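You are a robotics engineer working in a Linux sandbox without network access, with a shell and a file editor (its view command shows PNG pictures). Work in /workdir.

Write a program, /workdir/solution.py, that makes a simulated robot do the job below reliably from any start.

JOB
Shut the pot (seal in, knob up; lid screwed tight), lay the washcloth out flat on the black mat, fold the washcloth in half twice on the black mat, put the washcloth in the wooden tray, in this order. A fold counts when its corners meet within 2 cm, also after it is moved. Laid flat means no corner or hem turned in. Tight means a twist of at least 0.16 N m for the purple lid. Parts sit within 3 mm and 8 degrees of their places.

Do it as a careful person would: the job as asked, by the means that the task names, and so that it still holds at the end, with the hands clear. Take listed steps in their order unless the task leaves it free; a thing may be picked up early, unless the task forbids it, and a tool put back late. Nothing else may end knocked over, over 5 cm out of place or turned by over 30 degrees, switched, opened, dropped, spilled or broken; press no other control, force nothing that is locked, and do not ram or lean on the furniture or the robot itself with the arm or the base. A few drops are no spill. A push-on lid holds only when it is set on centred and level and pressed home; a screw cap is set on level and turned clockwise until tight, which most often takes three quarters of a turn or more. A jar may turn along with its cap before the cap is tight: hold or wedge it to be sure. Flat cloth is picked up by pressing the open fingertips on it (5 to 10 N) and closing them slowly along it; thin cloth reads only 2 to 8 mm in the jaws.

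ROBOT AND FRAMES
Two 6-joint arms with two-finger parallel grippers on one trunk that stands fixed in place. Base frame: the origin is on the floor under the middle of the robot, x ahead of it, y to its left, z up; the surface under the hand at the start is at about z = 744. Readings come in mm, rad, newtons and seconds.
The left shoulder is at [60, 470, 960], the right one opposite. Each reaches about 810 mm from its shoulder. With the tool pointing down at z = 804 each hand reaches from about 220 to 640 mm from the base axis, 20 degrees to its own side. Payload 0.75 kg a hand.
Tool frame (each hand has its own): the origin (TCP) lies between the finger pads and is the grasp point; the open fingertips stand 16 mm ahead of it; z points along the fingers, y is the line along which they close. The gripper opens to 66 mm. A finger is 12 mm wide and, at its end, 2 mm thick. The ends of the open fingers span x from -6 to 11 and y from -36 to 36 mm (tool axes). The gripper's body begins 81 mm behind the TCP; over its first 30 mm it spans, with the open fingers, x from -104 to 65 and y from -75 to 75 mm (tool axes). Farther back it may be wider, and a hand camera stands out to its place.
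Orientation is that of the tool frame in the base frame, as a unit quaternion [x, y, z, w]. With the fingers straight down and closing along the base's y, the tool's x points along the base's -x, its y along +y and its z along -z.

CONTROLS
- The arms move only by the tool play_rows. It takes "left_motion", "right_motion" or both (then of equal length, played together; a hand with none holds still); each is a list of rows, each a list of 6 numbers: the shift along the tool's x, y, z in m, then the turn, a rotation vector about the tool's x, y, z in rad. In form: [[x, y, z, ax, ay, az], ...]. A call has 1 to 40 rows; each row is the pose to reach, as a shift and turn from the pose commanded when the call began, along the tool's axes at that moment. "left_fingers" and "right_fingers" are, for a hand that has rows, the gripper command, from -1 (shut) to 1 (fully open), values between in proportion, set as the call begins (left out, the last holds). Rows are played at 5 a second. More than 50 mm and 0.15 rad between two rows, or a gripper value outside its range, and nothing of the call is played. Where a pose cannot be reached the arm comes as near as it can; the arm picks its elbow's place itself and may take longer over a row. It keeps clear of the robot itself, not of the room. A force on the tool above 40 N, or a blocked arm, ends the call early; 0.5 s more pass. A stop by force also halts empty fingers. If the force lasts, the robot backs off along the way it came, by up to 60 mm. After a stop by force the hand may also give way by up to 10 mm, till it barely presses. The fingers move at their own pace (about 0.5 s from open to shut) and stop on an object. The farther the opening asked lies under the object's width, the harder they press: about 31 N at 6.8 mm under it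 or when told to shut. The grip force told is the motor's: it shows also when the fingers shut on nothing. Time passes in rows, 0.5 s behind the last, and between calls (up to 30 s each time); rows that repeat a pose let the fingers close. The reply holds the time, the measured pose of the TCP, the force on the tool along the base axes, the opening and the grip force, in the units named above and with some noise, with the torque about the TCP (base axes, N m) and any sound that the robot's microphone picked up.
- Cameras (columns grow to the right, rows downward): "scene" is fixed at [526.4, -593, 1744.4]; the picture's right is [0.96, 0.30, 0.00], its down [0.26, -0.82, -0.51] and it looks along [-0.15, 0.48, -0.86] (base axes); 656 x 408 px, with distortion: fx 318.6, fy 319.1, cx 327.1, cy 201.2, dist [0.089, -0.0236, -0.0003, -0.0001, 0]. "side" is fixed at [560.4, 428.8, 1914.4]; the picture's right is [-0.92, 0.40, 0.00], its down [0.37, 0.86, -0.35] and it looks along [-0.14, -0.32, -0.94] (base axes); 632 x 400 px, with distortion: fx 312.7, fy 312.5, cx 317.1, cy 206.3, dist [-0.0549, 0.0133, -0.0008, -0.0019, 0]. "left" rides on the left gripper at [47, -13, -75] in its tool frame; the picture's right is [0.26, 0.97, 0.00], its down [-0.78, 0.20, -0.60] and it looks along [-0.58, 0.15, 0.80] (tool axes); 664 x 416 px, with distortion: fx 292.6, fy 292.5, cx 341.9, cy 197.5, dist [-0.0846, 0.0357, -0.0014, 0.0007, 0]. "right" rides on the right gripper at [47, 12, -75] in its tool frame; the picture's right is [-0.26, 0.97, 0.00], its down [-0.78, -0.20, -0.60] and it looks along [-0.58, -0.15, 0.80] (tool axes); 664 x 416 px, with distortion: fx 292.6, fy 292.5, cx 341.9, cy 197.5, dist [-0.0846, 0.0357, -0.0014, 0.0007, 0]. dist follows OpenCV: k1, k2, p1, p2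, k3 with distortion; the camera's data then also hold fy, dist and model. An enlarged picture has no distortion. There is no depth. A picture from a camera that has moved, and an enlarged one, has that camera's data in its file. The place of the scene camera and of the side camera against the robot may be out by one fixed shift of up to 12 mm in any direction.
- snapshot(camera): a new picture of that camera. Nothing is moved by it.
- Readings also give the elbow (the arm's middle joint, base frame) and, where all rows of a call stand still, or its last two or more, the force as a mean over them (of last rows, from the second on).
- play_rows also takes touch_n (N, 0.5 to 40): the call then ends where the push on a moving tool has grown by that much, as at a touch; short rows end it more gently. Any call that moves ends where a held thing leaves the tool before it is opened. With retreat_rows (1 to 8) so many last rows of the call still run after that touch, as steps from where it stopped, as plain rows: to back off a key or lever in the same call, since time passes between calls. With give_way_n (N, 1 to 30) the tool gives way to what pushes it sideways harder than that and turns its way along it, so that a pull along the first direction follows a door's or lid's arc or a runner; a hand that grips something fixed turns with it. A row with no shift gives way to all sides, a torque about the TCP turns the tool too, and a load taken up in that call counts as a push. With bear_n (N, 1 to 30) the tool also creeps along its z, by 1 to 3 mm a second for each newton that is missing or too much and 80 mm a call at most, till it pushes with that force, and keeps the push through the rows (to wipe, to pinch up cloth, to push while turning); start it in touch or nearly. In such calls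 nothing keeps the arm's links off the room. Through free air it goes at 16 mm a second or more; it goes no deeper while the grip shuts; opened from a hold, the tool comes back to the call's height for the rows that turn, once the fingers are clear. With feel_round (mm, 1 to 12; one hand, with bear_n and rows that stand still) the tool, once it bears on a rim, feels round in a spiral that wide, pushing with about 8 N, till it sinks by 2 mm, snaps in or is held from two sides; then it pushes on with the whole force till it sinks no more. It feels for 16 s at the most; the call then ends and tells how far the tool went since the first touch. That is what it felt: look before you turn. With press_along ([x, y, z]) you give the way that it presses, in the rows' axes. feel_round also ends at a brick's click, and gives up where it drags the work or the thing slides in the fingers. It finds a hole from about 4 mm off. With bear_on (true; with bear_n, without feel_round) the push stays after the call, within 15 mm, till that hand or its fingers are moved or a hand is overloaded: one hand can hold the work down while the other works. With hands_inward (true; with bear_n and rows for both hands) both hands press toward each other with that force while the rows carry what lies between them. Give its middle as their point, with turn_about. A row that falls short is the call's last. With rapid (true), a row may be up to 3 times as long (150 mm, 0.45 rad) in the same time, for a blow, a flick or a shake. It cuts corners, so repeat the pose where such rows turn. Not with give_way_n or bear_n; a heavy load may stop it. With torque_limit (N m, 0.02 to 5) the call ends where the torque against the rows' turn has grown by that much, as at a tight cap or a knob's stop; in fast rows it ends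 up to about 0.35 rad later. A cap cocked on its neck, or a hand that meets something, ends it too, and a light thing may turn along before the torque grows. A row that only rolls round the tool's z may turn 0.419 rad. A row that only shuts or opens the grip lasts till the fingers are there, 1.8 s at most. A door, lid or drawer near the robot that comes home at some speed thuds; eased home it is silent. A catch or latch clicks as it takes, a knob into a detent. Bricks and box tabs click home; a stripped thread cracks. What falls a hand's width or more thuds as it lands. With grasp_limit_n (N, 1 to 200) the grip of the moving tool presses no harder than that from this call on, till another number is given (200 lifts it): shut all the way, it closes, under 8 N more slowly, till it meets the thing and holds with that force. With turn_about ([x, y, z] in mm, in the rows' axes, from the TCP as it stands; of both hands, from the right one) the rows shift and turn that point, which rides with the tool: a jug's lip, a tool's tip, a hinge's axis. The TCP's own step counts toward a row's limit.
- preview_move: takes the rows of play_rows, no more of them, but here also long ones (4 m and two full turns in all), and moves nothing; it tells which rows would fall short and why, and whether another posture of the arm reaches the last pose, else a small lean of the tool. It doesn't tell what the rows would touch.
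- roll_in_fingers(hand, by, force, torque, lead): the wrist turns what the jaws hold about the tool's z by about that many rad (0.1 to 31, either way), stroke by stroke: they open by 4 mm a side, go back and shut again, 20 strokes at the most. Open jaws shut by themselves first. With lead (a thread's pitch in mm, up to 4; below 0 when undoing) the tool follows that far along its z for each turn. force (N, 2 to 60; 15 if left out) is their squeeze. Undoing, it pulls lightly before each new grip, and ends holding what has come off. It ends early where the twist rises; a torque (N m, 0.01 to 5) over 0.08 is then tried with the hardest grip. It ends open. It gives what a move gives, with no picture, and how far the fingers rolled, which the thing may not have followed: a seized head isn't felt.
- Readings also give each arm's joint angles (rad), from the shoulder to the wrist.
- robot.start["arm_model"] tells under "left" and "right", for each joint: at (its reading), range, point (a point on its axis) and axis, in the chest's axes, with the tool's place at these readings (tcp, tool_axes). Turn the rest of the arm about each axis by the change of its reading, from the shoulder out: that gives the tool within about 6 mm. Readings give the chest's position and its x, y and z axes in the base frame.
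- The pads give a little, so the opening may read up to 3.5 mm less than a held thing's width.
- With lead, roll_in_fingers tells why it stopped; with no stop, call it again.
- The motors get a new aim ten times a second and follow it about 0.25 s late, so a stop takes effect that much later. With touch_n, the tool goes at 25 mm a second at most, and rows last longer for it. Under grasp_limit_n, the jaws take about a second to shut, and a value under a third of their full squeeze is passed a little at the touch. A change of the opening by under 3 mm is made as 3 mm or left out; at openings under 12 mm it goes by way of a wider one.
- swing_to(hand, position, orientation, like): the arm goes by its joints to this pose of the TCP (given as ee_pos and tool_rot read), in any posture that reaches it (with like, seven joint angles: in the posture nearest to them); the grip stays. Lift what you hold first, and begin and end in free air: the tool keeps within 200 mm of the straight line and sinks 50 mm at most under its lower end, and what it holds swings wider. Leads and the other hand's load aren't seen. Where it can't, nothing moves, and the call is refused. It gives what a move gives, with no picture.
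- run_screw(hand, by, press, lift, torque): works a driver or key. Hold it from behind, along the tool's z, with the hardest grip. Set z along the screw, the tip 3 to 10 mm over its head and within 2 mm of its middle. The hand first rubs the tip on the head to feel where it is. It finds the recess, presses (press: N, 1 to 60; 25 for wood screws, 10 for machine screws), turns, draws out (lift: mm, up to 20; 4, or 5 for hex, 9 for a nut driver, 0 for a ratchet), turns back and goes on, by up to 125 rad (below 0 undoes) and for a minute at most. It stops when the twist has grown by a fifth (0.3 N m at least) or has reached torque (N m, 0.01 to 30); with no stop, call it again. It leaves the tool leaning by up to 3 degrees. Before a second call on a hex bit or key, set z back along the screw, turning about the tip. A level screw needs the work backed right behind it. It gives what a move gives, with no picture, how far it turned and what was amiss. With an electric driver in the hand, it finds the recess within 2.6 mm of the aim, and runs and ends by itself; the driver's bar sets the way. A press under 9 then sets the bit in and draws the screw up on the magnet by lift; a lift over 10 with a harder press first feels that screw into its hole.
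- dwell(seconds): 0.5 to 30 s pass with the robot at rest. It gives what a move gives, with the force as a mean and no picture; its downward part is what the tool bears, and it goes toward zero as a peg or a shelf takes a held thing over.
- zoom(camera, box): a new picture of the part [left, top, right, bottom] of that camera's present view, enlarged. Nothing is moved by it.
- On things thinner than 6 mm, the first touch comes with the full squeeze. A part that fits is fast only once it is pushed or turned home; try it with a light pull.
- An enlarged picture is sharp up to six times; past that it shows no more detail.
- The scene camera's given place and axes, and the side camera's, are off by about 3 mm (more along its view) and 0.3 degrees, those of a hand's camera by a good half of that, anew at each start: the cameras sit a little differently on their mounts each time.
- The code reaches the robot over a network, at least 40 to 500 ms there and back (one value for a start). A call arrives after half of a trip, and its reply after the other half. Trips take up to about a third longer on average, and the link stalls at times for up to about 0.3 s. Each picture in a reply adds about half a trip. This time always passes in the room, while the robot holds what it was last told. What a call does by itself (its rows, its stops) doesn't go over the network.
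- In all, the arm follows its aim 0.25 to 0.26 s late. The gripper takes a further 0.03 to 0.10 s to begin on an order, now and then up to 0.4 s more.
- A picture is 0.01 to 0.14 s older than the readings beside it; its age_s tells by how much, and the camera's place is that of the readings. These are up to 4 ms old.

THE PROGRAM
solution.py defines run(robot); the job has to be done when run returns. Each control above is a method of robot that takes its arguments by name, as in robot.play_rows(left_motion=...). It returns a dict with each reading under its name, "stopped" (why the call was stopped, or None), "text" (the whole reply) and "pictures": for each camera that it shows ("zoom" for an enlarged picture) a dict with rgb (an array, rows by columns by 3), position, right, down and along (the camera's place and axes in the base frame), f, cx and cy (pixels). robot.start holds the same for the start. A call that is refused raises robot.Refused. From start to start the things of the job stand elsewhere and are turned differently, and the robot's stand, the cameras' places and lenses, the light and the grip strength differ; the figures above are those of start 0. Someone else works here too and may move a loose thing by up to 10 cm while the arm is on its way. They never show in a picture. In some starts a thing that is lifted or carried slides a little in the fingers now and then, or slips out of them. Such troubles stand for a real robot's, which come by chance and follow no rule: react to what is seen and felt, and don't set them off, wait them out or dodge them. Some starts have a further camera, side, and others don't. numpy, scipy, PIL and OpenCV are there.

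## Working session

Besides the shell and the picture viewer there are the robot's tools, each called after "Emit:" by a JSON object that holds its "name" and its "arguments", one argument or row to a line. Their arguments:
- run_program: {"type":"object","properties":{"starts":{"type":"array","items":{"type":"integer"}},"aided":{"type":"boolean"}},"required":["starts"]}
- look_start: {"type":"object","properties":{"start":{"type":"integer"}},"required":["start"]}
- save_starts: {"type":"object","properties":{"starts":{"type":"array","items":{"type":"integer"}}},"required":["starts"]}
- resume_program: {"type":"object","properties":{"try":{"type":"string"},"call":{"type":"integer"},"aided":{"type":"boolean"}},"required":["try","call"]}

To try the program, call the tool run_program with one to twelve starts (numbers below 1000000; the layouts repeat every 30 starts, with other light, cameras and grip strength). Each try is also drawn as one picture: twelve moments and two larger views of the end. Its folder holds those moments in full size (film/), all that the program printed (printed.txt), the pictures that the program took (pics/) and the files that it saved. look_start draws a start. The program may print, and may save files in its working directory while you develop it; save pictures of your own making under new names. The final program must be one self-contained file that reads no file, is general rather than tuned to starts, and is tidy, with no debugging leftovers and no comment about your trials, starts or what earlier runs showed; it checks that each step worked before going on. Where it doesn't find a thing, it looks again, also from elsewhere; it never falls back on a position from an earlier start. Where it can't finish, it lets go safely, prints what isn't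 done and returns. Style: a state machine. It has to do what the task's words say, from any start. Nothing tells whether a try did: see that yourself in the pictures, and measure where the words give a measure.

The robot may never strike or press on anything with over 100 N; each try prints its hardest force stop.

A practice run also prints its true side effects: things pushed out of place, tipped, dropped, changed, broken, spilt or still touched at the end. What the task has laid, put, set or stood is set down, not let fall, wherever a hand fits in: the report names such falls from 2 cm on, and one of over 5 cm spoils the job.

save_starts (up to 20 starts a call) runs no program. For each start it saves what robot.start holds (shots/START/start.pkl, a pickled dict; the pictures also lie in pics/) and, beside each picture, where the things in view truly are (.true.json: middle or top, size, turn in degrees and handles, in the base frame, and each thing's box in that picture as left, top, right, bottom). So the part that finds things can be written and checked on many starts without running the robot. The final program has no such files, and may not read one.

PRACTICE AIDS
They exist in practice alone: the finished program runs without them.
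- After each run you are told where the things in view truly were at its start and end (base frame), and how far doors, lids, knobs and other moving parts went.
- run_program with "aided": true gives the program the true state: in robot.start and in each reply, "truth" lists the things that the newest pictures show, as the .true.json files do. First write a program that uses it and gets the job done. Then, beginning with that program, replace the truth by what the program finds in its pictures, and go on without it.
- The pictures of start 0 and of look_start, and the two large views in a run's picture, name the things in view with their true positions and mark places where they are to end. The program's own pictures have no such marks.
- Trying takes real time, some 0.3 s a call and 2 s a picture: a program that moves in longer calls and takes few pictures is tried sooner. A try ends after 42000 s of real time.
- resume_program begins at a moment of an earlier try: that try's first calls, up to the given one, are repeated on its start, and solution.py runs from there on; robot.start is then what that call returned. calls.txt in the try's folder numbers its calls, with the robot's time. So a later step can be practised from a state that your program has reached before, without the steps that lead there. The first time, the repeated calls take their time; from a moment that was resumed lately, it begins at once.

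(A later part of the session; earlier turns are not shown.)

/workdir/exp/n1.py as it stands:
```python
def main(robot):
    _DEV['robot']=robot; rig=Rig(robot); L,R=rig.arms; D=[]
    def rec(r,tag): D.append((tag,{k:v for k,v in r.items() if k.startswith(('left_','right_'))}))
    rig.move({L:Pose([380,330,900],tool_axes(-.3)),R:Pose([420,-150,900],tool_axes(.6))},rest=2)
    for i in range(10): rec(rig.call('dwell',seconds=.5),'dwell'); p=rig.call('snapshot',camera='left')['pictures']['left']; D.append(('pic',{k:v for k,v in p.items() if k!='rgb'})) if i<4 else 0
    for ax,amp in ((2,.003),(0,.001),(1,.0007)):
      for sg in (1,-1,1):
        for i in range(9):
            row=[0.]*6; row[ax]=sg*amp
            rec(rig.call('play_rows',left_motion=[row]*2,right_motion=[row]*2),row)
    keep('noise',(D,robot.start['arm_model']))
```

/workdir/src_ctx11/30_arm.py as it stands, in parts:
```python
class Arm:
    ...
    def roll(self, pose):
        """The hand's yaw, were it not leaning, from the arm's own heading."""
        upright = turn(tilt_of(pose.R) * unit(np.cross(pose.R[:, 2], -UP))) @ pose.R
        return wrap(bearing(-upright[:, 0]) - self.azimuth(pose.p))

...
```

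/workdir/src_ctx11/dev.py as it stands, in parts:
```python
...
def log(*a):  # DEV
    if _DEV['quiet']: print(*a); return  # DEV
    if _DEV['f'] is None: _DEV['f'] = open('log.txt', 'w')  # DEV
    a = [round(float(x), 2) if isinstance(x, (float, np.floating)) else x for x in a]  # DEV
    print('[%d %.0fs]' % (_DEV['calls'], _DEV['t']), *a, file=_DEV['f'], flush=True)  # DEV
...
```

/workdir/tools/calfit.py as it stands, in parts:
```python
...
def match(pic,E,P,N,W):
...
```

```bash
cd /workdir; nproc; cat tools/ed.py tools/lastview.py; python3 tools/summ.py 099; sed -n 1,79p src/40_survey.py
```

```text
2
def sub(path, old, new, count=1):
    s = open(path).read(); assert old in s, (path, old[:60]); open(path, 'w').write(s.replace(old, new, count))
def cut(path, start, end, new=''):
    s = open(path).read(); a = s.index(start); b = s.index(end, a) if end else len(s); open(path, 'w').write(s[:a] + new + s[b:])
G, PIC, A, SV, RD, PT, V, T, H, C, M = ('/workdir/src/%s.py' % n for n in '10_geometry 20_picture 30_arm 40_survey 50_rounds 55_pot 60_clothview 62_tray 70_hand 75_cloth 90_main'.split())
# lastview.py RUN scale start:state ... : first panel of the view that ends each such state
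import sys,re,glob
from PIL import Image, ImageDraw
run,scale=sys.argv[1],float(sys.argv[2]); rows=[]
for a in sys.argv[3:]:
    s,want=a.split(':'); d='/workdir/runs/%s_start%s/'%(run,s); state=''; row=[]
    for l in open(d+'log.txt'):
        m=re.match(r'\[(\d+) \d+s\] (\w+) ?(\w*)',l)
        if not m: continue
        if m[2]=='STATE': state=m[3]
        if m[2]=='sheet' and re.match(want,state):
            f=sorted(x for x in glob.glob(d+'d*view.jpg') if int(x[-12:-9])<=int(m[1]))[-1]
            i=Image.open(f); n=3 if i.width>1.9*i.height or i.width>700 else 2
            i=i.crop((0,0,i.width//n,i.height)); i=i.resize((int(i.width*scale),int(i.height*scale)),Image.LANCZOS); ImageDraw.Draw(i).text((2,0),s+'/'+m[1],fill=(255,255,0)); row.append(i)
    rows+=row
x=y=h=0;pos=[]
for i in rows:
    if x+i.width>1500: x=0;y+=h+2;h=0
    pos.append((x,y));x+=i.width+2;h=max(h,i.height)
M=Image.new('RGB',(max(p[0]+i.width for p,i in zip(pos,rows)),y+h))
for i,p in zip(rows,pos): M.paste(i,p)
M.save('/workdir/viz/a.png')
099_start0 t@27 L288 s@42 lay@65 [o1.0 g10] EMPTY@82 lay@92 [o0.97 g8] lay@111 [o0.98 g8] 
   F1@122 l3.1 r8.2 [p14 g6] F2@147 l7.4 r7.8 mv-6.5 !the_cloth_slipped_or_the_h@167 STOP@169( the held thing left the ) t@179 L324 s@194 lay@217 [o0.58 g9] t@229 L358 s@244 lay@267 HALT lay 508s
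099_start1 t@27 L252 t@52 R312 s@67 lay@90 [o0.94 g7] t@101 L358 s@116 lay@139 [o0.6 g24] t@150 L356 s@165 lay@188 [o0.54 g25] t@199 L356 s@214 EMPTY@236 lay@245 HALT lay 486s
099_start12 t@27 L338 s@42 lay@65 [o0.99 g6] 
   F1@76 l2.6 r6.7 [p29 g16] !the_first_fold_is_not_neat@101 t@110 L210 t@135 R304 s@150 lay@173 [o0.5 g25] t@184 R378 s@199 !no_second_corner_trails@216 t@227 R328 s@242 lay@265 HALT lay 502s
099_start17 t@27 L308 s@42 STOP@53( the held thing left the ) !the_cloth_slipped_or_the_h@53 t@65 R346 s@80 lay@103 [o0.78 g4] t@115 R340 s@130 !the_cloth_is_out_of_reach@147 t@158 R328 s@173 lay@196 OOR@201 [o0.48 g8] t@207 R334 s@222 lay@245 OOR@250 [o0.94 g5] HALT judge_cloth 499s
099_start2 t@27 EMPTY@34 L312 s@50 lay@73 [o0.98 g11] lay@93 STOP@95( the held thing left the ) !the_cloth_slipped_or_the_h@95 EMPTY@113 !from_close_by_the_cloth_do@119 t@130 R354 s@145 lay@168 [o0.99 g12] EMPTY@185 EMPTY@194 lay@203 [o1.0 g9] lay@222 [o0.99 g7] 
   F1@233 l3.6 r2.9 [p34 g10] !the_first_fold_is_not_neat@258 HALT judge_cloth 493s
099_start23 t@27 L292 s@42 lay@65 [o1.0 g9] lay@84 [o0.99 g10] lay@103 [o0.9 g10] EMPTY@120 lay@130 OOR@135 [o0.98 g12] lay@149 [o0.9 g7] t@160 L340 s@175 !no_second_corner_trails@192 t@203 L310 s@218 !the_cloth_is_out_of_reach@235 t@246 L318 s@261 HALT stretch 508s
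099_start24 t@27 L334 s@42 lay@65 OOR@71 [o0.8 g5] lay@85 [o0.99 g5] 
   F1@96 l8.3 r4.3 [p14 g3] F2@121 l3.2 r2.2 mv19.0 [A38 g4] !the_second_fold_is_not_nea@155 t@164 L238 t@189 L336 s@204 lay@227 [o0.99 g9] lay@246 [o0.98 g6] 
   F1@257 l3.2 r2.9 [p10 g4] F2@282 l3.6 r5.0 mv10.4 [A36 g8] stow@317 HALT stow 504s
099_start3 t@27 L306 s@42 EMPTY@64 OOR@71 !the_hand_did_not_get_to_th@71 t@82 L324 s@97 lay@120 [o0.98 g10] lay@139 [o0.99 g7] 
   F1@150 l2.6 r2.6 [p16 g7] F2@175 OOR@188 !the_hand_did_not_get_to_th@188 OOR@191 t@197 L302 s@212 lay@235 [o0.61 g25] t@246 L342 s@261 lay@284 HALT lay 490s
099_start5 t@27 L296 s@42 lay@65 [o0.98 g7] 
   F1@76 l2.7 r3.7 [p6 g5] F2@101 l3.1 r8.2 mv9.7 [A26 g12] stow@135 r3.7 [A24 g12] !the_folds_have_come_apart@163 t@171 R290 s@186 !the_cloth_is_out_of_reach@203 t@214 R214 t@239 L344 s@254 lay@277 [o0.98 g14] HALT judge_cloth 485s
099_start6 t@27 L314 s@42 lay@65 [o0.99 g5] 
   F1@77 l2.9 r2.9 [p15 g6] F2@102 l7.5 r7.3 mvFals OOR@122 !the_cloth_slipped_or_the_h@122 OOR@124 OOR@126 OOR@128 OOR@130 t@134 OOR@136 OOR@137 !the_hand_did_not_get_to_th@137 t@146 L140 t@171 !from_close_by_the_cloth_do@175 t@184 L294 s@199 !the_cloth_is_out_of_reach@216 t@227 R304 s@242 lay@265 [o0.94 g7] EMPTY@282 EMPTY@291 EMPTY@299 !the_fingers_closed_on_noth@302 HALT find_cloth 513s
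099_start8 t@27 L300 s@42 lay@65 [o0.71 g12] t@76 L346 s@91 lay@114 [o0.9 g15] lay@133 [o0.91 g8] lay@152 [o0.91 g8] lay@171 [o0.92 g5] lay@190 [o0.95 g8] t@201 L344 s@216 lay@239 [o0.59 g2] t@250 L354 s@265 HALT stretch 513s
099_start9 t@27 L316 s@42 lay@65 [o0.88 g10] lay@84 [o0.95 g7] lay@103 OOR@108 [o0.99 g7] lay@122 [o0.97 g10] lay@141 [o0.98 g9] t@152 L362 s@167 lay@190 OOR@195 [o0.75 g16] !the_cloth_is_out_of_reach@204 lay@221 [o0.83 g4] t@232 R330 s@247 HALT stretch 496s
def within_reach(arm, pose):
    """The pose, drawn in towards the shoulder as far as it needs to be."""
    for _ in range(40):
        if length(arm.wrist(arm.reading_for(pose, 1)) - arm.shoulder) < arm.STRETCH - 5:
            break
        pose = pose.shifted(-10 * at_height(heading(arm.azimuth(pose.p)), 0.0))
    return pose


def lifted(arm, z):
    """The hand's pose, raised to z if it is lower."""
    here = arm.pose
    return within_reach(arm, Pose(at_height(here.p, max(here.p[2], z)), here.R))


def halfway(arm, first, second):
    """Halfway from one pose to the other, turning the way that the wrist can."""
    middle = (first.p + second.p) / 2
    yaw = arm.azimuth(middle) + (arm.roll(first) + arm.roll(second)) / 2
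    lean = unit(first.R[:, 2] + second.R[:, 2])
    return Pose(middle, tool_axes(yaw, np.arccos(-lean[2]), bearing(lean)))


def aim_pose(arm, eye, target):
    """The camera stands at eye and sees target between the open fingers."""
    sight = unit([0, 0, FINGER_TIP] - arm.mount.p)
    side = unit(np.cross(sight, np.cross([0, 1, 0], sight)))
    line = unit(target - eye)
    axes = tool_axes(bearing(line), np.arccos(-line[2])) @ np.array([np.cross(side, sight), side, sight])
    return Pose(eye - axes @ arm.mount.p, axes)


def watch_pose(arm, target, distance=540.0):
    """The camera sees target from this distance, from as steeply above as it can, just short of the fingertips."""
    target = at_height(target, MAT_Z)
    beyond = target + at_height(0.13 * distance * heading(arm.azimuth(target)), 0.0)
    for slant in np.arange(0.2, 1.3, 0.04):
        pose = aim_pose(arm, target - distance * tool_axes(arm.azimuth(target), slant)[:, 2], beyond)
        if arm.reaches(pose, arm.STRETCH - 15):
            break
    return pose


def rest_pose(arm):
    return Pose(arm.shoulder + [230, -arm.side * 30, 60], tool_axes(-arm.side * 0.15))


def park(rig, arms=None):
    """Up first, then back beside the shoulder, where no view of the table is blocked."""
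    rig.move({arm: [lifted(arm, 880), rest_pose(arm)] for arm in arms or rig.arms}, speed=200)


# Places from the mat's middle (y to the arm's own side), height, yaw and tilt in degrees.
SURVEY_VIEWS = ((-200, 330, 990, -50, -15), (-200, 150, 1010, -25, -10), (-230, 150, 900, 10, 15),
                (-60, 160, 890, -50, 30), (20, 230, 960, -115, 20), (-120, 260, 930, -80, 0))


def finger_mask(pictures):
    """Pixels that are dark in all of a hand's pictures."""
    light = np.sort([picture.colour[..., 2] for picture in pictures], axis=0)[-2]
    return cv2.dilate((light < -0.85).astype(np.uint8), disc(5)).astype(np.float32)


def calibrate_arms(rig, mat):
    pictures = {arm: [] for arm in rig.arms}
    for x, y, z, yaw, tilt in SURVEY_VIEWS:
        goals = {}
        for arm in rig.arms:
            place = at_height(mat.place([x, arm.side * y]), z)
            axes = tool_axes(arm.side * np.radians(yaw), np.radians(tilt), arm.azimuth(place))
            goals[arm] = within_reach(arm, Pose(place, axes))
        rig.move(goals, speed=200, rest=2)
        for arm in rig.arms:
            pictures[arm].append(rig.look(arm.name))
    for arm in rig.arms:
        arm.fingers = finger_mask(pictures[arm])
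    return all([arm.calibrate(pictures[arm], mat, (60, 40, 20, 10, 5)) > 150 for arm in rig.arms])
```

```bash
cd /workdir; cat > tools/lays.py <<'E'
# true state at the end of each lay: per corner (far-left, near-left, near-right, far-right) shortfall from a fitted square and height
import sys,glob,re,numpy as np
for d in sorted(sum((glob.glob('/workdir/runs/%s*'%a) for a in sys.argv[1:]),[])):
    state='';cl=None;prev=''
    for l in open(d+'/log.txt'):
        m=re.match(r'\[(\d+) (\d+)s\] (.*)',l)
        if not m: continue
        n,t,x=m.groups()
        if x.startswith('cloth'): cl=x
        if x.startswith('STATE'): prev,state=state,x.split()[1]
        if x.startswith('sheet') and state=='lay':
            k=re.match(r'cloth (\[\[.*\]\]) open ([\d.]+) top ([\d.]+)',cl); c=np.array(eval(k[1]),float)
            if float(k[2])<.85: continue
            mid=c.mean(0); o=[int(np.argmax((c-mid)[:,:2]@v)) for v in([1,1],[-1,1],[-1,-1],[1,-1])]; c=c[o]
            s=np.linalg.norm(c-np.roll(c,-1,0),axis=1); g=re.search(r'gaps \[(.*?)\]',x)[1].split(); sd=re.search(r'sides \[(.*?)\]',x)[1].split()
            print(d.split('/')[-1][4:].ljust(8),n.rjust(3),prev[:3],'o',k[2].ljust(4),'top',k[3][:4].ljust(4),'own',''.join(map(str,o)),'z',c[:,2].astype(int),'sides',s.round().astype(int),'seen',np.array(sd,float).round().astype(int),'gaps',np.array(g,float).round().astype(int),'mid',mid[:2].round().astype(int),'turn',re.search(r'turn (\S+)',x)[1])
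E
python3 tools/lays.py 099
```

```text
start0    75 str o 1.0  top 10.0 own 2301 z [ 9  1  9 10] sides [284 284 288 288] seen [293 296 293 284] gaps [ 1 10  4  4] mid [478   6] turn -0.72
start0   102 jud o 0.97 top 13.0 own 3210 z [10  3  1  1] sides [291 270 294 288] seen [303 272 289 295] gaps [8 1 2 4] mid [451   3] turn -3.5
start0   121 jud o 0.98 top 9.0  own 3210 z [9 3 1 1] sides [289 287 290 288] seen [295 289 292 297] gaps [8 5 4 4] mid [465   4] turn 0.68
start1   100 str o 0.94 top 14.0 own 3210 z [1 1 6 7] sides [259 293 294 294] seen [256 304 294 297] gaps [1 7 4 1] mid [494  20] turn 8.41
start12   75 str o 0.99 top 13.0 own 3210 z [2 8 1 9] sides [291 273 282 291] seen [294 290 283 292] gaps [0 4 6 4] mid [493  -3] turn -3.23
start17  255 str o 0.94 top 18.0 own 3210 z [11 18  1  1] sides [266 239 273 283] seen [265 266 280 294] gaps [4 3 2 5] mid [492  -9] turn 1.42
start2    84 str o 0.98 top 11.0 own 3210 z [ 3 11  1  1] sides [292 279 282 290] seen [288 299 295 291] gaps [ 1 11 10  1] mid [477  11] turn 0.0
start2   178 str o 0.99 top 12.0 own 0321 z [1 1 7 1] sides [291 283 291 288] seen [297 299 294 293] gaps [ 4 12  2  6] mid [476   3] turn -0.01
start2   213 jud o 1.0  top 13.0 own 3012 z [ 9  3 10  1] sides [288 281 282 286] seen [300 290 290 294] gaps [7 9 6 2] mid [479   7] turn -1.75
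start2   232 jud o 0.99 top 14.0 own 0321 z [1 7 3 1] sides [290 279 294 290] seen [287 294 298 296] gaps [3 7 1 6] mid [476   6] turn 1.33
start23   75 str o 1.0  top 10.0 own 2103 z [1 1 2 1] sides [290 287 295 291] seen [293 297 296 288] gaps [1 9 1 1] mid [476  64] turn -0.37
start23   94 jud o 0.99 top 10.0 own 1230 z [ 9  1 10  1] sides [289 276 287 290] seen [308 285 294 298] gaps [10  8  8  2] mid [462  54] turn -5.22
start23  113 jud o 0.9  top 20.0 own 2103 z [ 1 20 18  1] sides [250 273 243 290] seen [259 294 267 296] gaps [ 3 10  5  3] mid [470  74] turn 1.75
start23  140 jud o 0.98 top 14.0 own 1230 z [11  9  9  1] sides [285 281 271 285] seen [301 297 286 292] gaps [ 8  9 12  1] mid [472  57] turn 2.87
start23  159 jud o 0.9  top 18.0 own 2103 z [ 1 14 18  1] sides [251 275 244 288] seen [272 295 268 295] gaps [2 7 3 5] mid [478  61] turn 1.0
start24   95 jud o 0.99 top 14.0 own 3210 z [ 1  1  6 14] sides [290 289 292 291] seen [300 294 289 290] gaps [4 5 5 2] mid [480  52] turn -0.5
start24  237 str o 0.99 top 11.0 own 2103 z [1 7 7 1] sides [296 289 292 283] seen [305 294 294 286] gaps [4 9 3 6] mid [478  56] turn 1.13
start24  256 jud o 0.98 top 10.0 own 2103 z [1 4 5 1] sides [296 289 295 287] seen [303 290 295 290] gaps [3 6 1 6] mid [475  52] turn 0.0
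start3   130 str o 0.98 top 14.0 own 2301 z [4 1 9 5] sides [287 281 292 285] seen [299 298 297 290] gaps [ 2 10  7  5] mid [554   1] turn 0.57
start3   149 jud o 0.99 top 14.0 own 2301 z [3 1 5 5] sides [286 283 292 287] seen [296 299 298 293] gaps [4 7 6 4] mid [556  -4] turn 1.21
start5    75 str o 0.98 top 10.0 own 2301 z [ 1 10 10  4] sides [296 289 287 290] seen [294 292 290 291] gaps [3 1 7 3] mid [539   0] turn -0.11
start5   287 str o 0.98 top 10.0 own 1032 z [2 6 1 1] sides [291 274 288 292] seen [291 290 296 285] gaps [ 1  3 14  2] mid [544   4] turn -1.04
start6    76 str o 0.99 top 14.0 own 3210 z [14  1  5  1] sides [289 290 294 285] seen [292 298 297 293] gaps [5 1 3 1] mid [476   0] turn 2.47
start6   275 str o 0.94 top 21.0 own 2103 z [ 1  1  1 10] sides [261 282 287 289] seen [271 289 299 299] gaps [2 6 2 7] mid [473   5] turn 3.82
start8   124 str o 0.9  top 19.0 own 3210 z [ 1  1 13  1] sides [297 286 240 294] seen [309 292 238 298] gaps [ 1 15  4  5] mid [466 -21] turn -11.24
start8   143 jud o 0.91 top 23.0 own 3210 z [1 3 1 1] sides [295 281 233 296] seen [292 293 249 297] gaps [1 4 8 2] mid [463 -28] turn -11.16
start8   162 jud o 0.91 top 23.0 own 3210 z [1 1 1 1] sides [296 275 234 293] seen [291 288 241 295] gaps [1 2 8 5] mid [460 -22] turn -9.54
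start8   181 jud o 0.92 top 20.0 own 3210 z [1 1 1 1] sides [295 287 211 291] seen [291 300 235 294] gaps [1 3 3 5] mid [472 -20] turn -8.86
start8   200 jud o 0.95 top 27.0 own 3210 z [1 3 1 1] sides [296 281 222 292] seen [288 299 237 294] gaps [2 2 8 6] mid [467 -24] turn -9.82
start9    75 str o 0.88 top 33.0 own 2103 z [ 1  1  8 13] sides [287 235 232 289] seen [295 230 255 293] gaps [ 1 10  2  9] mid [467 -20] turn 0.0
start9    94 jud o 0.95 top 22.0 own 1230 z [10  1  1 22] sides [281 258 279 270] seen [288 243 298 270] gaps [7 1 1 6] mid [472  -1] turn 0.0
start9   113 jud o 0.99 top 18.0 own 2103 z [ 4  6  1 18] sides [291 268 283 284] seen [292 292 288 264] gaps [0 1 7 1] mid [455   0] turn -0.99
start9   132 jud o 0.97 top 16.0 own 1230 z [10  6  2 16] sides [292 272 290 280] seen [292 276 290 289] gaps [ 7  4  3 10] mid [460  -2] turn -1.91
start9   151 jud o 0.98 top 15.0 own 1230 z [10  2  1 15] sides [292 284 282 278] seen [300 276 293 286] gaps [6 2 5 9] mid [468  -7] turn -2.1
```

```bash
cd /workdir; W=170 G='REL\|END MOVED\|slid\|shut\|STATE f\|STATE stow' ./lg 099_start5 099_start24 099_start6 099_start0 099_start3| grep -v find_cloth | awk '/==/{print;p=0} /fold_once/{p=1} p' | cut -c1-150 | head -120
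```

```text
== runs/099_start5/
[76 132s] STATE fold_once 1
[78 133s] REL flat 1 0 3 2 BR [680,-145,4] TR-BR [-287,1,6] BL [690,145,1] TL-BL [-296,0,9]
[84 147s]   shut left 2.7 moved [ 1.1  0.5 -0.3] roll 0.06 [ 4.4 -2.8  9.2]
[84 147s]   shut right 3.7 moved [-0.5 -0.3  1.8] roll 8.44 [ 1.2  0.7 13.8]
[89 152s] REL hang BR [610,-99,49] TR-BR [-25,0,-4] BL [598,193,47] TL-BL [-22,-4,0]
[97 162s] REL fold1 BR [523,-102,5] TR-BR [-1,-4,-4] BL [527,194,2] TL-BL [-2,-4,-1]
[101 162s] STATE fold_twice 1
[107 175s]   slid [-13.6   4.1   0.5] [ 9.5 -6.8  2.8]
[112 180s] REL pushed BR [523,-95,6] TR-BR [-1,-11,-5] BL [526,191,3] TL-BL [-1,-1,-2]
[116 191s]   shut left 3.1 moved [-0.6 -0.8 -1.4] roll -17.03 [ 1.8 -1.9  8.7]
[116 191s]   shut right 8.2 moved [ 0.8 -2.2 -1.1] roll 34.75 [-0.9 -3.2  8.7]
[119 191s] REL pinched BR [524,-83,6] TR-BR [3,-8,-5] BL [524,177,3] TL-BL [3,-1,-2]
[120 191s]   END MOVED 9.7
[123 197s] REL hang BR [492,156,39] TR-BR [27,12,-2] BL [496,185,46] TL-BL [7,-9,-11] BL-BR [4,29,7] ALL 30.1 xy 29.5
[131 208s] REL fold2 BR [514,96,1] TR-BR [25,-5,2] BL [523,109,2] TL-BL [9,-3,-1] BL-BR [9,13,1] ALL 25.6 xy 25.5
[135 208s] STATE stow 1
[145 227s]   shut right 3.7 moved [-0.7  0.2 -2.1] roll 0.01 [-1.1 -1.9  1.8]
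[147 227s] REL clamped BR [514,96,1] TR-BR [25,-5,2] BL [526,103,4] TL-BL [6,2,-3] BL-BR [12,7,3] ALL 25.6 xy 25.5
[159 246s] REL stowed BR [647,-276,3] TR-BR [23,-8,0] BL [669,-284,6] TL-BL [-3,7,-2] BL-BR [22,-8,3] ALL 24.4 xy 24.4
[178 268s]   shut right 2.7 moved [-0.8 -6.8  5. ] roll 2.37 [8.3 3.7 8.3]
[195 307s]   shut left 2.7 moved [ 9.7 -0.4  1.5] roll 2.98 [-3.9  4.2  9.9]
[221 351s]   shut right 2.0 moved [ 8.9 -4.8  3.4] roll 19.24 [-7.3 -5.1 10.2]
[246 399s]   shut left 2.0 moved [7.9 4.1 1.4] roll 2.71 [-6.   5.9  9.2]
[263 435s]   shut right 2.0 moved [4.8 5.8 1.5] roll 3.12 [-6.2 -6.2 10.4]
[276 462s]   shut left 1.7 moved [9.5 2.5 0.6] roll 2.9 [-1.7  2.3  9.3]
== runs/099_start24/
[96 168s] STATE fold_once 1
[98 169s] REL flat 0 1 2 3 BR [625,-98,14] TR-BR [-292,11,-8] BL [627,193,1] TL-BL [-290,9,0]
[104 182s]   shut left 8.3 moved [1.9 1.3 1.5] roll 0.03 [-0.2  0.6 11.7]
[104 182s]   shut right 4.3 moved [ 2.8 -2.   1.3] roll -0.24 [ 3.3  2.1 12.4]
[109 187s] REL hang BR [568,-104,46] TR-BR [-23,3,-5] BL [548,186,43] TL-BL [0,0,-7]
[117 197s] REL fold1 BR [478,-104,15] TR-BR [-2,1,-14] BL [477,190,4] TL-BL [2,1,-1]
[121 197s] STATE fold_twice 1
[127 208s]   slid [-13.5   3.2  -0.2] [ 9.2 -7.4  2.8]
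[132 213s] REL pushed BR [479,-98,16] TR-BR [-3,-5,-15] BL [474,189,4] TL-BL [5,2,-1]
[136 224s]   shut left 3.2 moved [1.8 4.5 0.4] roll -8.25 [ 1.2 -0.6 12.7]
[136 224s]   shut right 2.2 moved [-0.6  1.9  0.3] roll 27.65 [ 0.2  2.8 13.1]
[139 224s] REL pinched BR [481,-80,15] TR-BR [1,-1,-14] BL [466,177,3] TL-BL [11,6,0]
[140 224s]   END MOVED 19.02
[143 229s] REL hang BR [460,149,45] TR-BR [12,16,-6] BL [448,184,41] TL-BL [31,5,-3] BL-BR [-12,35,-4] ALL 44.8 xy 44.3
[151 240s] REL fold2 BR [465,85,10] TR-BR [8,8,-3] BL [447,117,3] TL-BL [36,-12,5] BL-BR [-18,32,-7] ALL 38.3 xy 37.9
[171 263s]   shut left 2.2 moved [8.  1.3 2.3] roll 2.69 [-4.8  6.5 12.9]
[196 311s]   shut left 1.8 moved [ 9.  -4.2  6. ] roll 3.2 [-3.3  3.8 14.7]
[213 348s]   shut right 1.4 moved [3.  6.  1.8] roll 3.03 [-3.7 -4.4  9.1]
[226 374s]   shut left 1.8 moved [10.9  3.9  1.4] roll 2.95 [-2.6  3.9 11.1]
[244 408s]   shut left 1.4 moved [6.7 0.1 0.5] roll 3.11 [-4.5  3.8  8.7]
[244 408s]   shut right 1.8 moved [6.3 6.2 2.7] roll 3.67 [-1.9  0.4 10.6]
[257 430s] STATE fold_once 2
[259 432s] REL flat 3 0 1 2 BR [620,-89,1] TR-BR [-295,-5,4] BL [625,198,1] TL-BL [-296,-3,3]
[265 445s]   shut left 3.2 moved [-0.5 -0.7  1.3] roll -0.04 [ 1.5 -1.8 12.9]
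[265 445s]   shut right 2.9 moved [-0.2  1.4  1.3] roll 0.15 [ 3.7  3.7 13.9]
[270 450s] REL hang BR [539,-93,49] TR-BR [-4,-12,-6] BL [543,190,40] TL-BL [-14,-1,0]
[278 460s] REL fold1 BR [478,-91,4] TR-BR [0,-10,1] BL [474,196,2] TL-BL [0,-1,-1]
[282 460s] STATE fold_twice 2
[288 472s]   slid [-12.8   2.7   0. ] [ 9.1 -7.1  3.9]
[289 473s]   slid [-16.4   2.7   0. ] [ 9.2 -7.2  4.2]
[294 478s] REL pushed BR [475,-85,3] TR-BR [3,-16,2] BL [473,194,3] TL-BL [1,1,-2]
[298 488s]   shut left 3.6 moved [-0.5 -1.5  0.6] roll -8.46 [ 3.8 -3.6 11.4]
[298 488s]   shut right 5.0 moved [ 1.1 -1.6  0.3] roll 27.44 [-1.7 -3.6 10.9]
[301 488s] REL pinched BR [474,-73,3] TR-BR [7,-13,1] BL [474,172,1] TL-BL [5,-5,0]
[302 488s]   END MOVED 10.47
[305 494s] REL hang BR [446,164,48] TR-BR [35,3,-9] BL [446,195,42] TL-BL [31,5,15] BL-BR [0,31,-6] ALL 48.4 xy 47.5
[313 504s] REL fold2 BR [451,85,3] TR-BR [31,17,-2] BL [457,113,1] TL-BL [29,-21,2] BL-BR [6,28,-2] ALL 35.9 xy 35.8
[317 504s] STATE stow 1
== runs/099_start6/
[77 132s] STATE fold_once 1
[79 134s] REL flat 0 1 2 3 BR [631,-135,1] TR-BR [-294,-16,4] BL [612,149,14] TL-BL [-289,-10,-13]
[85 148s]   shut left 2.9 moved [0.  0.3 0.2] roll 0.16 [ 1.6 -0.9 10.7]
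[85 148s]   shut right 2.9 moved [-0.2  0.   0.1] roll -0.25 [ 2.5  2.2 12.4]
[90 152s] REL hang BR [549,-104,46] TR-BR [-12,2,-1] BL [547,185,44] TL-BL [-14,3,-4]
[98 163s] REL fold1 BR [480,-105,2] TR-BR [-3,3,-1] BL [472,187,15] TL-BL [-1,5,-14]
[102 163s] STATE fold_twice 1
[108 175s]   slid [-14.9   2.3  -0.2] [ 7.6 -6.   3.3]
[113 181s] REL pushed BR [480,-99,2] TR-BR [-3,-3,-1] BL [467,187,15] TL-BL [4,5,-14]
[117 192s]   shut left 7.5 moved [-0.7  0.   0.1] roll -8.53 [ 0.3 -0.4 10.5]
[117 192s]   shut right 7.3 moved [-0.2  1.2  0.5] roll 27.4 [ 1.   3.3 11.4]
[120 192s] REL pinched BR [482,-82,2] TR-BR [-8,-20,-1] BL [469,171,14] TL-BL [-1,21,-13]
[121 192s]   END MOVED False
[153 231s]   shut left 9.0 moved [ 3.4 -0.4 -0. ] roll 2.79 [-4.8  4.8 12.9]
[191 298s]   shut left 2.4 moved [9.7 1.3 2.5] roll 3.01 [-4.2  7.3 12.7]
[208 335s]   shut right 2.0 moved [6.7 7.7 2.5] roll 3.16 [-2.2 -3.4 11.2]
[234 379s]   shut right 2.9 moved [ 4.9  6.  -0.8] roll 2.64 [-8.  -6.5  8.4]
[251 422s]   shut left 2.4 moved [-0.5 -9.7  0.2] roll 2.8 [-1.9  1.9  9.6]
[264 448s]   shut right 1.5 moved [7.4 0.4 1. ] roll 2.59 [-4.  -6.   9.6]
[282 485s]   shut left 0.0 moved [-3.5 -0.6  1.3] roll 2.75 [ 7.6 -3.4  4. ]
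[282 485s]   shut right 1.8 moved [-8.1  3.9 -1.8] roll -7.92 [7.7 3.6 4.1]
[291 496s]   shut left 0.0 moved [-5.5  0.1  1.6] roll 1.35 [ 0.8 -0.2  3.5]
[299 507s]   shut left 0.0 moved [-0.6 -0.4  1.6] roll 2.94 [11.8 -6.5  3.3]
== runs/099_start0/
[122 224s] STATE fold_once 1
[124 226s] REL flat 0 1 2 3 BR [613,-142,1] TR-BR [-290,5,0] BL [606,146,9] TL-BL [-289,4,-6]
[130 240s]   shut left 3.1 moved [-2.  -0.5  2. ] roll -0.19 [-0.2 -0.5 14.6]
[130 240s]   shut right 8.2 moved [-0.1  0.   1.2] roll -0.01 [ 0.8  1.1 10.8]
[135 246s] REL hang BR [560,-100,44] TR-BR [-14,1,-2] BL [553,184,43] TL-BL [-13,8,-7]
[143 257s] REL fold1 BR [478,-101,7] TR-BR [-2,0,-1] BL [472,186,11] TL-BL [5,9,-10]
[147 257s] STATE fold_twice 1
[153 272s]   slid [-14.6   3.5  -0.2] [ 8.9 -6.6  4.6]
[158 277s] REL pushed BR [480,-96,5] TR-BR [-4,-5,2] BL [469,185,11] TL-BL [8,10,-10]
[162 289s]   shut left 7.4 moved [-0.1 -0.5  2. ] roll -8.64 [-3.6  4.1 12. ]
[162 289s]   shut right 7.8 moved [ 1.5 -2.  -0.2] roll 27.44 [1.8 2.8 9.4]
[165 289s] REL pinched BR [474,-80,2] TR-BR [-13,-18,7] BL [463,170,11] TL-BL [8,25,-10]
[166 289s]   END MOVED -6.57
[186 328s]   shut left 2.0 moved [ -4.3 -10.3   2.8] roll 2.7 [-2.2  0.7 11.6]
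[203 368s]   shut right 2.0 moved [10.8  1.9  1.2] roll 3.06 [-0.  -0.5 10.3]
[216 397s]   shut left 1.6 moved [11.4  3.3  2.8] roll 2.83 [-3.5  5.3  9.9]
[236 440s]   shut left 1.6 moved [ -1.8 -10.1   5.2] roll 2.92 [-6.4  4.8  9.7]
[253 480s]   shut right 2.0 moved [5.6 5.6 1.3] roll 3.02 [-3.4 -4.9 10.7]
[266 508s]   shut left 1.6 moved [8.9 2.  2.5] roll 2.75 [-6.2  7.   7.6]
== runs/099_start3/
[150 261s] STATE fold_once 1
[152 262s] REL flat 1 0 3 2 BR [701,-141,5] TR-BR [-292,-10,0] BL [700,146,3] TL-BL [-286,-14,-2]
[158 276s]   shut left 2.6 moved [-1.1  0.9 -0.3] roll 11.04 [ 5.4 -3.2 12. ]
[158 276s]   shut right 2.6 moved [-0.1  2.8  3.4] roll 8.48 [-4.5 -2.3 12.7]
[163 281s] REL hang BR [627,-99,48] TR-BR [-32,-4,-6] BL [611,185,37] TL-BL [-4,-4,4]
[171 290s] REL fold1 BR [539,-100,7] TR-BR [0,-2,-6] BL [536,189,14] TL-BL [-14,-5,-6]
[175 290s] STATE fold_twice 1
[181 303s]   slid [-14.9   3.9   0. ] [ 9.  -7.2  1.5]
[186 308s] REL pushed BR [539,-94,7] TR-BR [0,-8,-6] BL [534,187,10] TL-BL [-14,-5,-4]
[204 330s]   shut left 4.3 moved [ 4.2 -1.4  2.6] roll 2.43 [-4.2  4.4 13.3]
```

```bash
cd /workdir; cat tools/flow.py | head -30; ls runs/099_start24/ | grep -v view | tr '\n' ' '; ls -d runs/07[89]* runs/080* runs/09[5-8]*; G='REL\|VAR\|shut' W=150 ./lg 079 080 097 | head -70
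```

```text
import sys
from PIL import Image, ImageDraw
# flow layout: out scale files
def flow(files,out,scale=1.0,W=1500):
    ims=[Image.open(f).convert('RGB') for f in files]
    ims=[i.resize((int(i.width*scale*(0.6 if i.width==664 else 1)),int(i.height*scale*(0.6 if i.width==664 else 1))),Image.LANCZOS) for i in ims]
    x=y=h=0;pos=[]
    for i in ims:
        if x+i.width>W and x: x=0;y+=h+3;h=0
        pos.append((x,y));x+=i.width+3;h=max(h,i.height)
    M=Image.new('RGB',(max(p[0]+i.width for p,i in zip(pos,ims)),y+h))
    for f,i,p in zip(files,ims,pos):
        t=f.split('start')[-1].replace('.jpg','').replace('_view',''); d=ImageDraw.Draw(i); d.rectangle((0,0,6*len(t)+4,11),fill=(0,0,0)); d.text((2,0),t,fill=(255,255,0)); M.paste(i,p)
    M.save(out)
flow(sys.argv[2:],'/workdir/viz/a.png',float(sys.argv[1]))
calls.txt ck.idx ck_021_find_cloth.pkl ck_027_judge_cloth.pkl ck_028_trail.pkl ck_043_stretch.pkl ck_066_lay.pkl ck_077_judge_cloth.pkl ck_086_lay.pkl ck_096_judge_cloth.pkl ck_097_fold_once.pkl ck_122_fold_twice.pkl ck_157_find_cloth.pkl ck_164_judge_cloth.pkl ck_165_trail.pkl ck_182_find_cloth.pkl ck_189_judge_cloth.pkl ck_190_trail.pkl ck_205_stretch.pkl ck_228_lay.pkl ck_238_judge_cloth.pkl ck_247_lay.pkl ck_257_judge_cloth.pkl ck_258_fold_once.pkl ck_283_fold_twice.pkl d035_peek.jpg d039_hang.jpg d052_peek.jpg d065_peek.jpg d069_hem.jpg d085_peek.jpg d088_hem.jpg d106_peek.jpg d108_hang.jpg d121_fold1.jpg d133_pushed.jpg d138_peek.jpg d142_hang.jpg d155_fold2.jpg d156_trouble.jpg d172_peek.jpg d176_hang.jpg d197_peek.jpg d201_hang.jpg d214_peek.jpg d227_peek.jpg d230_hem.jpg d246_peek.jpg d249_hem.jpg d267_peek.jpg d269_hang.jpg d282_fold1.jpg d295_pushed.jpg d300_peek.jpg d304_hang.jpg d317_fold2.jpg film film.png lags.pkl log.txt pics pics.pkl printed.txt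 solution.py runs/078_start12
runs/079_start12
runs/080_start12
runs/095_start12
runs/096_start12
runs/097_start12
runs/098_start12
== runs/079_start12/
[191 313s] VAR 1 {'se': {}}
[200 334s]   shut right 1.7 moved [3.7 4.4 0.4] roll 8.78 [-3.1 -6.1 12.6]
[202 334s] REL shut BR [487,90,1] TR-BR [6,5,0] BL [483,91,7] TL-BL [10,7,-2] BL-BR [-4,1,6] ALL 12.4 xy 12.2
== runs/080_start12/
[156 264s] VAR 0 {'f2': {'mode': 'ridge', 'drag': 25, 'depth': 10, 'w': 56}, 'se': {'z': 45}}
[161 274s]   shut right 2.4 moved [-2.8  0.7 -0.4] roll 27.47 [-1.1 -3.  11.7]
[163 274s] REL spine BR [465,-94,6] TR-BR [4,-4,3] BL [471,180,3] TL-BL [3,12,-2]
[166 278s] REL dragged BR [459,-82,7] TR-BR [5,-6,2] BL [463,167,3] TL-BL [5,14,-2]
[172 292s]   shut left 4.3 moved [-1.1 -2.7  0.6] roll -2.95 [ 2.8 -3.9 11.1]
[178 301s] REL held BR [507,56,1] TR-BR [-2,18,0] BL [502,67,6] TL-BL [-16,48,-5] BL-BR [-5,11,5] ALL 62.6 xy 62.6
[180 304s] REL opened BR [507,56,1] TR-BR [-2,18,0] BL [502,67,6] TL-BL [-16,48,-5] BL-BR [-5,11,5] ALL 62.6 xy 62.6
[182 307s] REL brushed BR [507,56,1] TR-BR [-2,17,0] BL [504,62,6] TL-BL [-20,51,-5] BL-BR [-3,6,5] ALL 61.5 xy 61.5
[200 330s]   shut right 2.2 moved [ 1.4 -3.7 -1. ] roll -0.62 [-1.7 -2.4 11.2]
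[202 330s] REL shut BR [505,50,1] TR-BR [-1,17,0] BL [502,40,3] TL-BL [-17,67,-1] BL-BR [-3,-10,2] ALL 69.1 xy 69.1
[204 334s] REL dragged BR [546,-61,1] TR-BR [-10,15,0] BL [548,-71,1] TL-BL [-50,53,1] BL-BR [2,-10,0] ALL 72.9 xy 72.9
[207 338s] REL rim BR [585,-218,-3] TR-BR [-5,20,4] BL [585,-232,16] TL-BL [-36,68,-15] BL-BR [0,-14,19] ALL 78.4 xy 76.9
[210 342s] REL laid BR [605,-330,3] TR-BR [-4,15,0] BL [606,-354,7] TL-BL [-36,76,-4] BL-BR [1,-24,4] ALL 84.2 xy 84.1
[213 345s] REL released BR [605,-330,3] TR-BR [-4,16,0] BL [606,-354,7] TL-BL [-36,76,-4] BL-BR [1,-24,4] ALL 84.2 xy 84.1
== runs/097_start12/
[156 264s] VAR 0 {'f2': {'push': 18, 'd2': 4, 'stilt': 0.55, 'sdepth': 7, 'nobrush': 1, 'z': 14}, 'ss': {}}
[159 268s] REL start BR [479,-103,9] TR-BR [-1,4,-2] BL [482,188,1] TL-BL [-2,3,0]
[165 276s] REL pushed BR [480,-97,7] TR-BR [-2,-2,0] BL [479,186,3] TL-BL [1,5,-2]
[170 286s]   shut left 2.2 moved [-0.1  0.3 -0.5] roll -11.32 [ 0.1 -0.7  9.6]
[170 286s]   shut right 6.0 moved [-0.7  1.9 -1.1] roll 30.07 [0.  1.5 9.7]
[174 286s] REL spine BR [481,-81,9] TR-BR [-1,-2,-1] BL [474,174,3] TL-BL [7,7,-2]
[177 291s] REL hang BR [481,43,45] TR-BR [4,4,-3] BL [463,54,49] TL-BL [12,-1,-10] BL-BR [-18,11,4] ALL 24.1 xy 23.1
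[184 303s] REL released BR [494,88,1] TR-BR [0,3,0] BL [487,96,5] TL-BL [6,-3,1] BL-BR [-7,8,4] ALL 11.4 xy 10.6
[201 323s] REL around BR [494,88,1] TR-BR [0,3,0] BL [487,96,5] TL-BL [6,-3,1] BL-BR [-7,8,4] ALL 11.4 xy 10.6
[203 325s]   shut  4.3 [ 1.9 -2.6 -2.7]
[204 325s] REL shut BR [494,88,1] TR-BR [0,3,0] BL [486,96,6] TL-BL [7,-3,0] BL-BR [-8,8,5] ALL 12.4 xy 11.3
[207 329s] REL dragged BR [546,-50,1] TR-BR [-2,1,0] BL [536,-47,6] TL-BL [7,-1,0] BL-BR [-10,3,5] ALL 11.6 xy 10.4
[210 333s] REL rim BR [579,-198,1] TR-BR [-2,1,0] BL [569,-193,5] TL-BL [6,-2,0] BL-BR [-10,5,4] ALL 11.9 xy 11.2
[213 336s] REL laid BR [594,-302,3] TR-BR [-2,1,1] BL [582,-301,9] TL-BL [7,3,-2] BL-BR [-12,1,6] ALL 13.5 xy 12.0
[216 339s] REL released BR [594,-302,3] TR-BR [-2,1,1] BL [582,-301,9] TL-BL [7,3,-2] BL-BR [-12,1,6] ALL 13.5 xy 12.0
```

```bash
cd /workdir; d=runs/099_start24; python3 tools/flow.py 1.0 $d/d133_pushed.jpg $d/d138_peek.jpg $d/d142_hang.jpg $d/d155_fold2.jpg $d/d295_pushed.jpg $d/d300_peek.jpg $d/d304_hang.jpg $d/d317_fold2.jpg
```

```text
(no output)
```

View /workdir/viz/a.png

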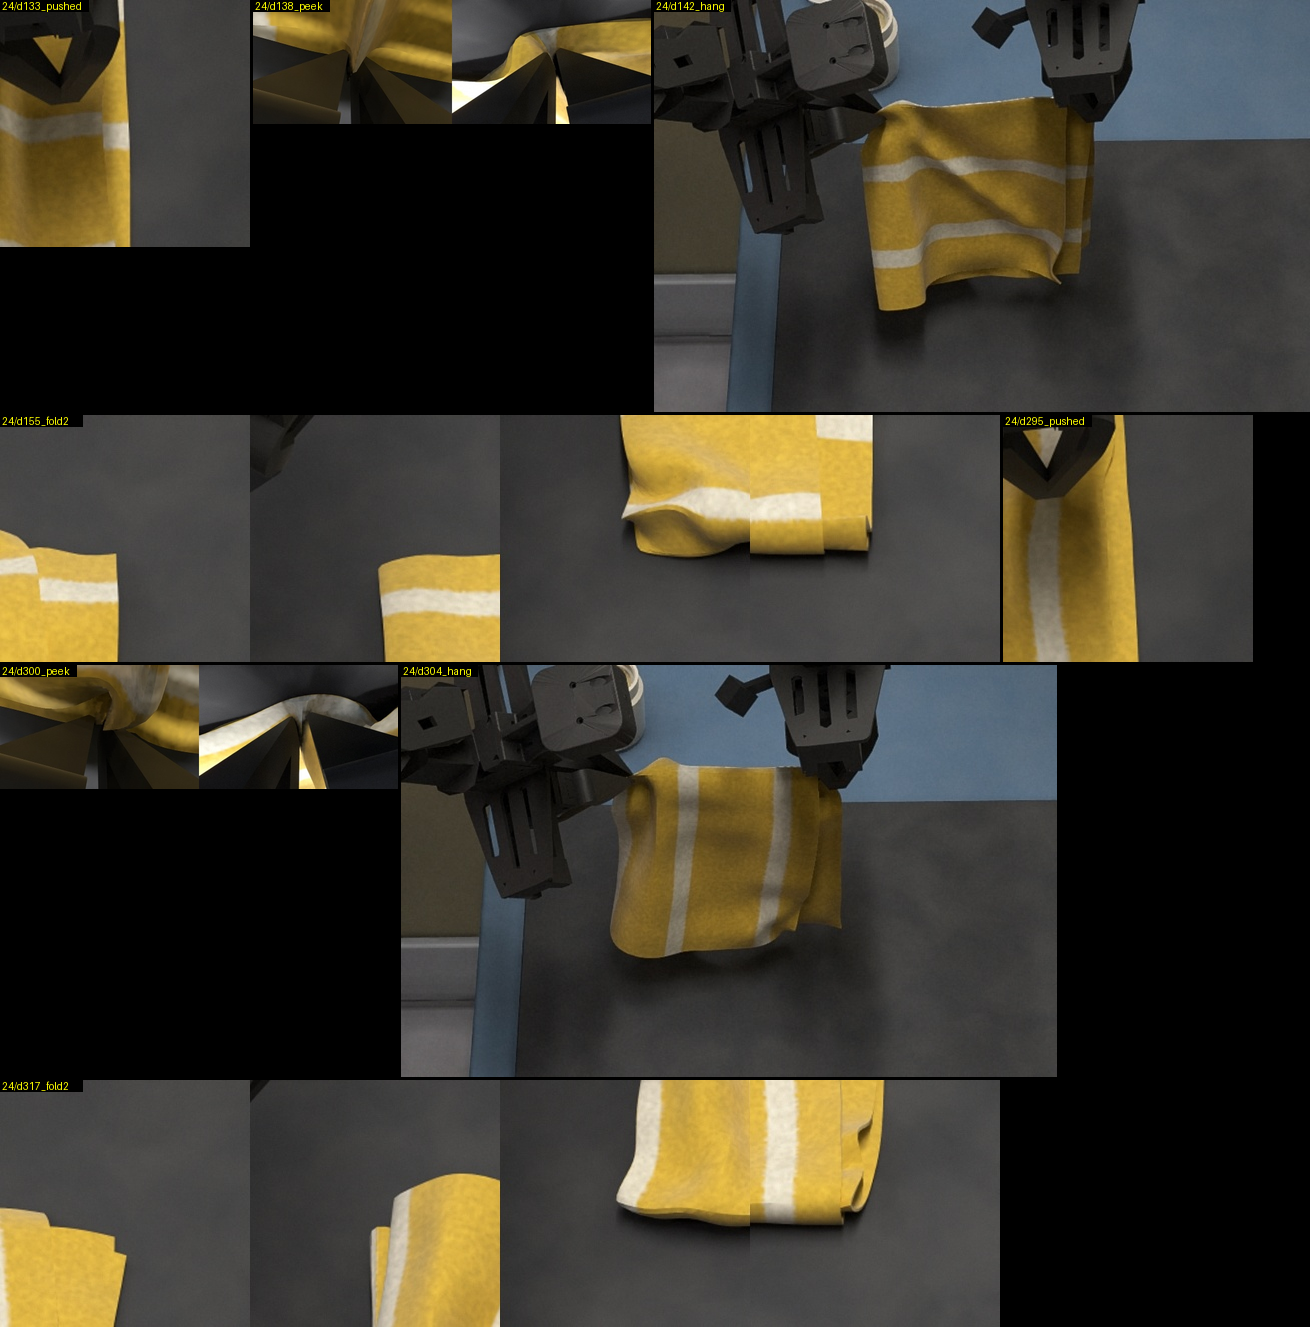

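```bash
cd /workdir
W=330 X=cloth ./lg 099_start3 | awk '/\[17[5-9] |\[18[0-9] |\[19[0-2] /'; W=330 X=cloth ./lg 099_start6 | awk '/\[11[4-9] |\[12[0-6] /'; cat runs/099_start6/ck.idx | cut -c1-40
```

```text
[175 290s] STATE fold_twice 1
[178 297s]   close look left [539.4  45.9] [11.2  0.2] err [  28.2 -137.6]
[181 303s]   slid [-14.9   3.9   0. ] [ 9.  -7.2  1.5]
[184 308s]   close look left [550.6  46. ] [-10.7  -0.1] err [  19.5 -135.7]
[185 308s]   close look right [392.5  42.8] [-2.1 -0. ] err [-130.  -138.8]
[186 308s] REL pushed BR [539,-94,7] TR-BR [0,-8,-6] BL [534,187,10] TL-BL [-14,-5,-4]
[188 310s]    told: {'right hand out of reach, approached as far as the arm can': 'row 3 (row 3: the arm would meet the other arm; short by 5.0 mm and 0.017 rad)'}
[191 312s]    told: {'right hand out of reach, approached as far as the arm can': 'row 1 (row 1: the arm would meet the other arm; short by 14.0 mm and 0.0 rad)'}
[116 186s]   landed left [474.5  45.7   3. ] off [-0.3 -1.3  0.1] yaw 0.66 lean [8.6 0.1] roll -8.76 [-0.6  0.7  8.7]
[116 186s]   landed right [343.2  44.4   3. ] off [0.5 0.9 0.6] yaw -0.45 lean [28.6 -0.2] roll 27.61 [1.9 3.8 9.5]
[117 192s]   shut left 7.5 moved [-0.7  0.   0.1] roll -8.53 [ 0.3 -0.4 10.5]
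[117 192s]   shut right 7.3 moved [-0.2  1.2  0.5] roll 27.4 [ 1.   3.3 11.4]
[120 192s] REL pinched BR [482,-82,2] TR-BR [-8,-20,-1] BL [469,171,14] TL-BL [-1,21,-13]
[121 192s]   END MOVED False
[122 195s]    told: {'right hand out of reach, approached as far as the arm can': 'row 7 (row 7: the arm would meet the other arm; short by 11.0 mm and 0.0 rad)'}
[122 195s]   carried left 1.8 [472.7  46.1 116. ] off [   0.5 -123.9  -59. ] yaw 0.61 tilt 9.77
[122 195s]   carried right 2.0 [343.6  44.  105.2] off [   2.2 -126.   -69.8] yaw -0.51 tilt 28.37
[124 197s]    told: {'right hand out of reach, approached as far as the arm can': 'row 4 (row 4: the arm would meet the other arm; short by 6.0 mm and 0.035 rad)'}
[126 199s]    told: {'left hand out of reach, approached as far as the arm can': 'row 1 (row 1: the arm would meet the other arm; short by 10.0 mm and 0.0 rad)', 'right hand out of reach, approached as far as the arm can': 'row 1 (row 1: the arm would meet the other arm; short by 11.0 mm and 0.0 rad)'}
('021_find_cloth', 24.1, [286.4, 447.1, 
('027_judge_cloth', 29.8, [424.6, 395.7,
('028_trail', 31.0, [424.6, 395.6, 1165.
('043_stretch', 66.2, [582.1, 125.9, 776
('066_lay', 106.5, [365.1, -38.3, 759.9,
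('077_judge_cloth', 132.5, [340.5, 147.5
('078_fold_once', 133.7, [340.6, 147.5, 
('103_fold_twice', 166.2, [303.6, 168.6,
('127_find_cloth', 200.1, [474.4, 45.8, 
('134_judge_cloth', 205.2, [470.1, 51.0,
('135_trail', 206.3, [470.2, 51.2, 863.4
('139_find_cloth', 209.5, [470.7, 50.7, 
('146_judge_cloth', 218.7, [300.5, 169.1
('147_trail', 219.9, [300.6, 168.9, 1159
('164_find_cloth', 257.2, [446.9, 19.4, 
('171_judge_cloth', 266.6, [303.2, 126.0
('172_trail', 267.8, [303.3, 125.9, 1139
('177_find_cloth', 275.9, [286.3, 447.3,
('184_judge_cloth', 284.9, [303.2, 123.9
('185_trail', 286.1, [303.3, 123.8, 1140
('200_stretch', 321.4, [564.9, 114.5, 77
('220_find_cloth', 356.6, [315.3, 147.6,
('227_judge_cloth', 365.8, [409.8, 152.4
('228_trail', 367.0, [409.8, 152.3, 1106
('243_stretch', 403.9, [288.9, 447.0, 10
('266_lay', 449.8, [604.2, 131.2, 777.1,
('276_judge_cloth', 474.5, [340.0, 146.6
```

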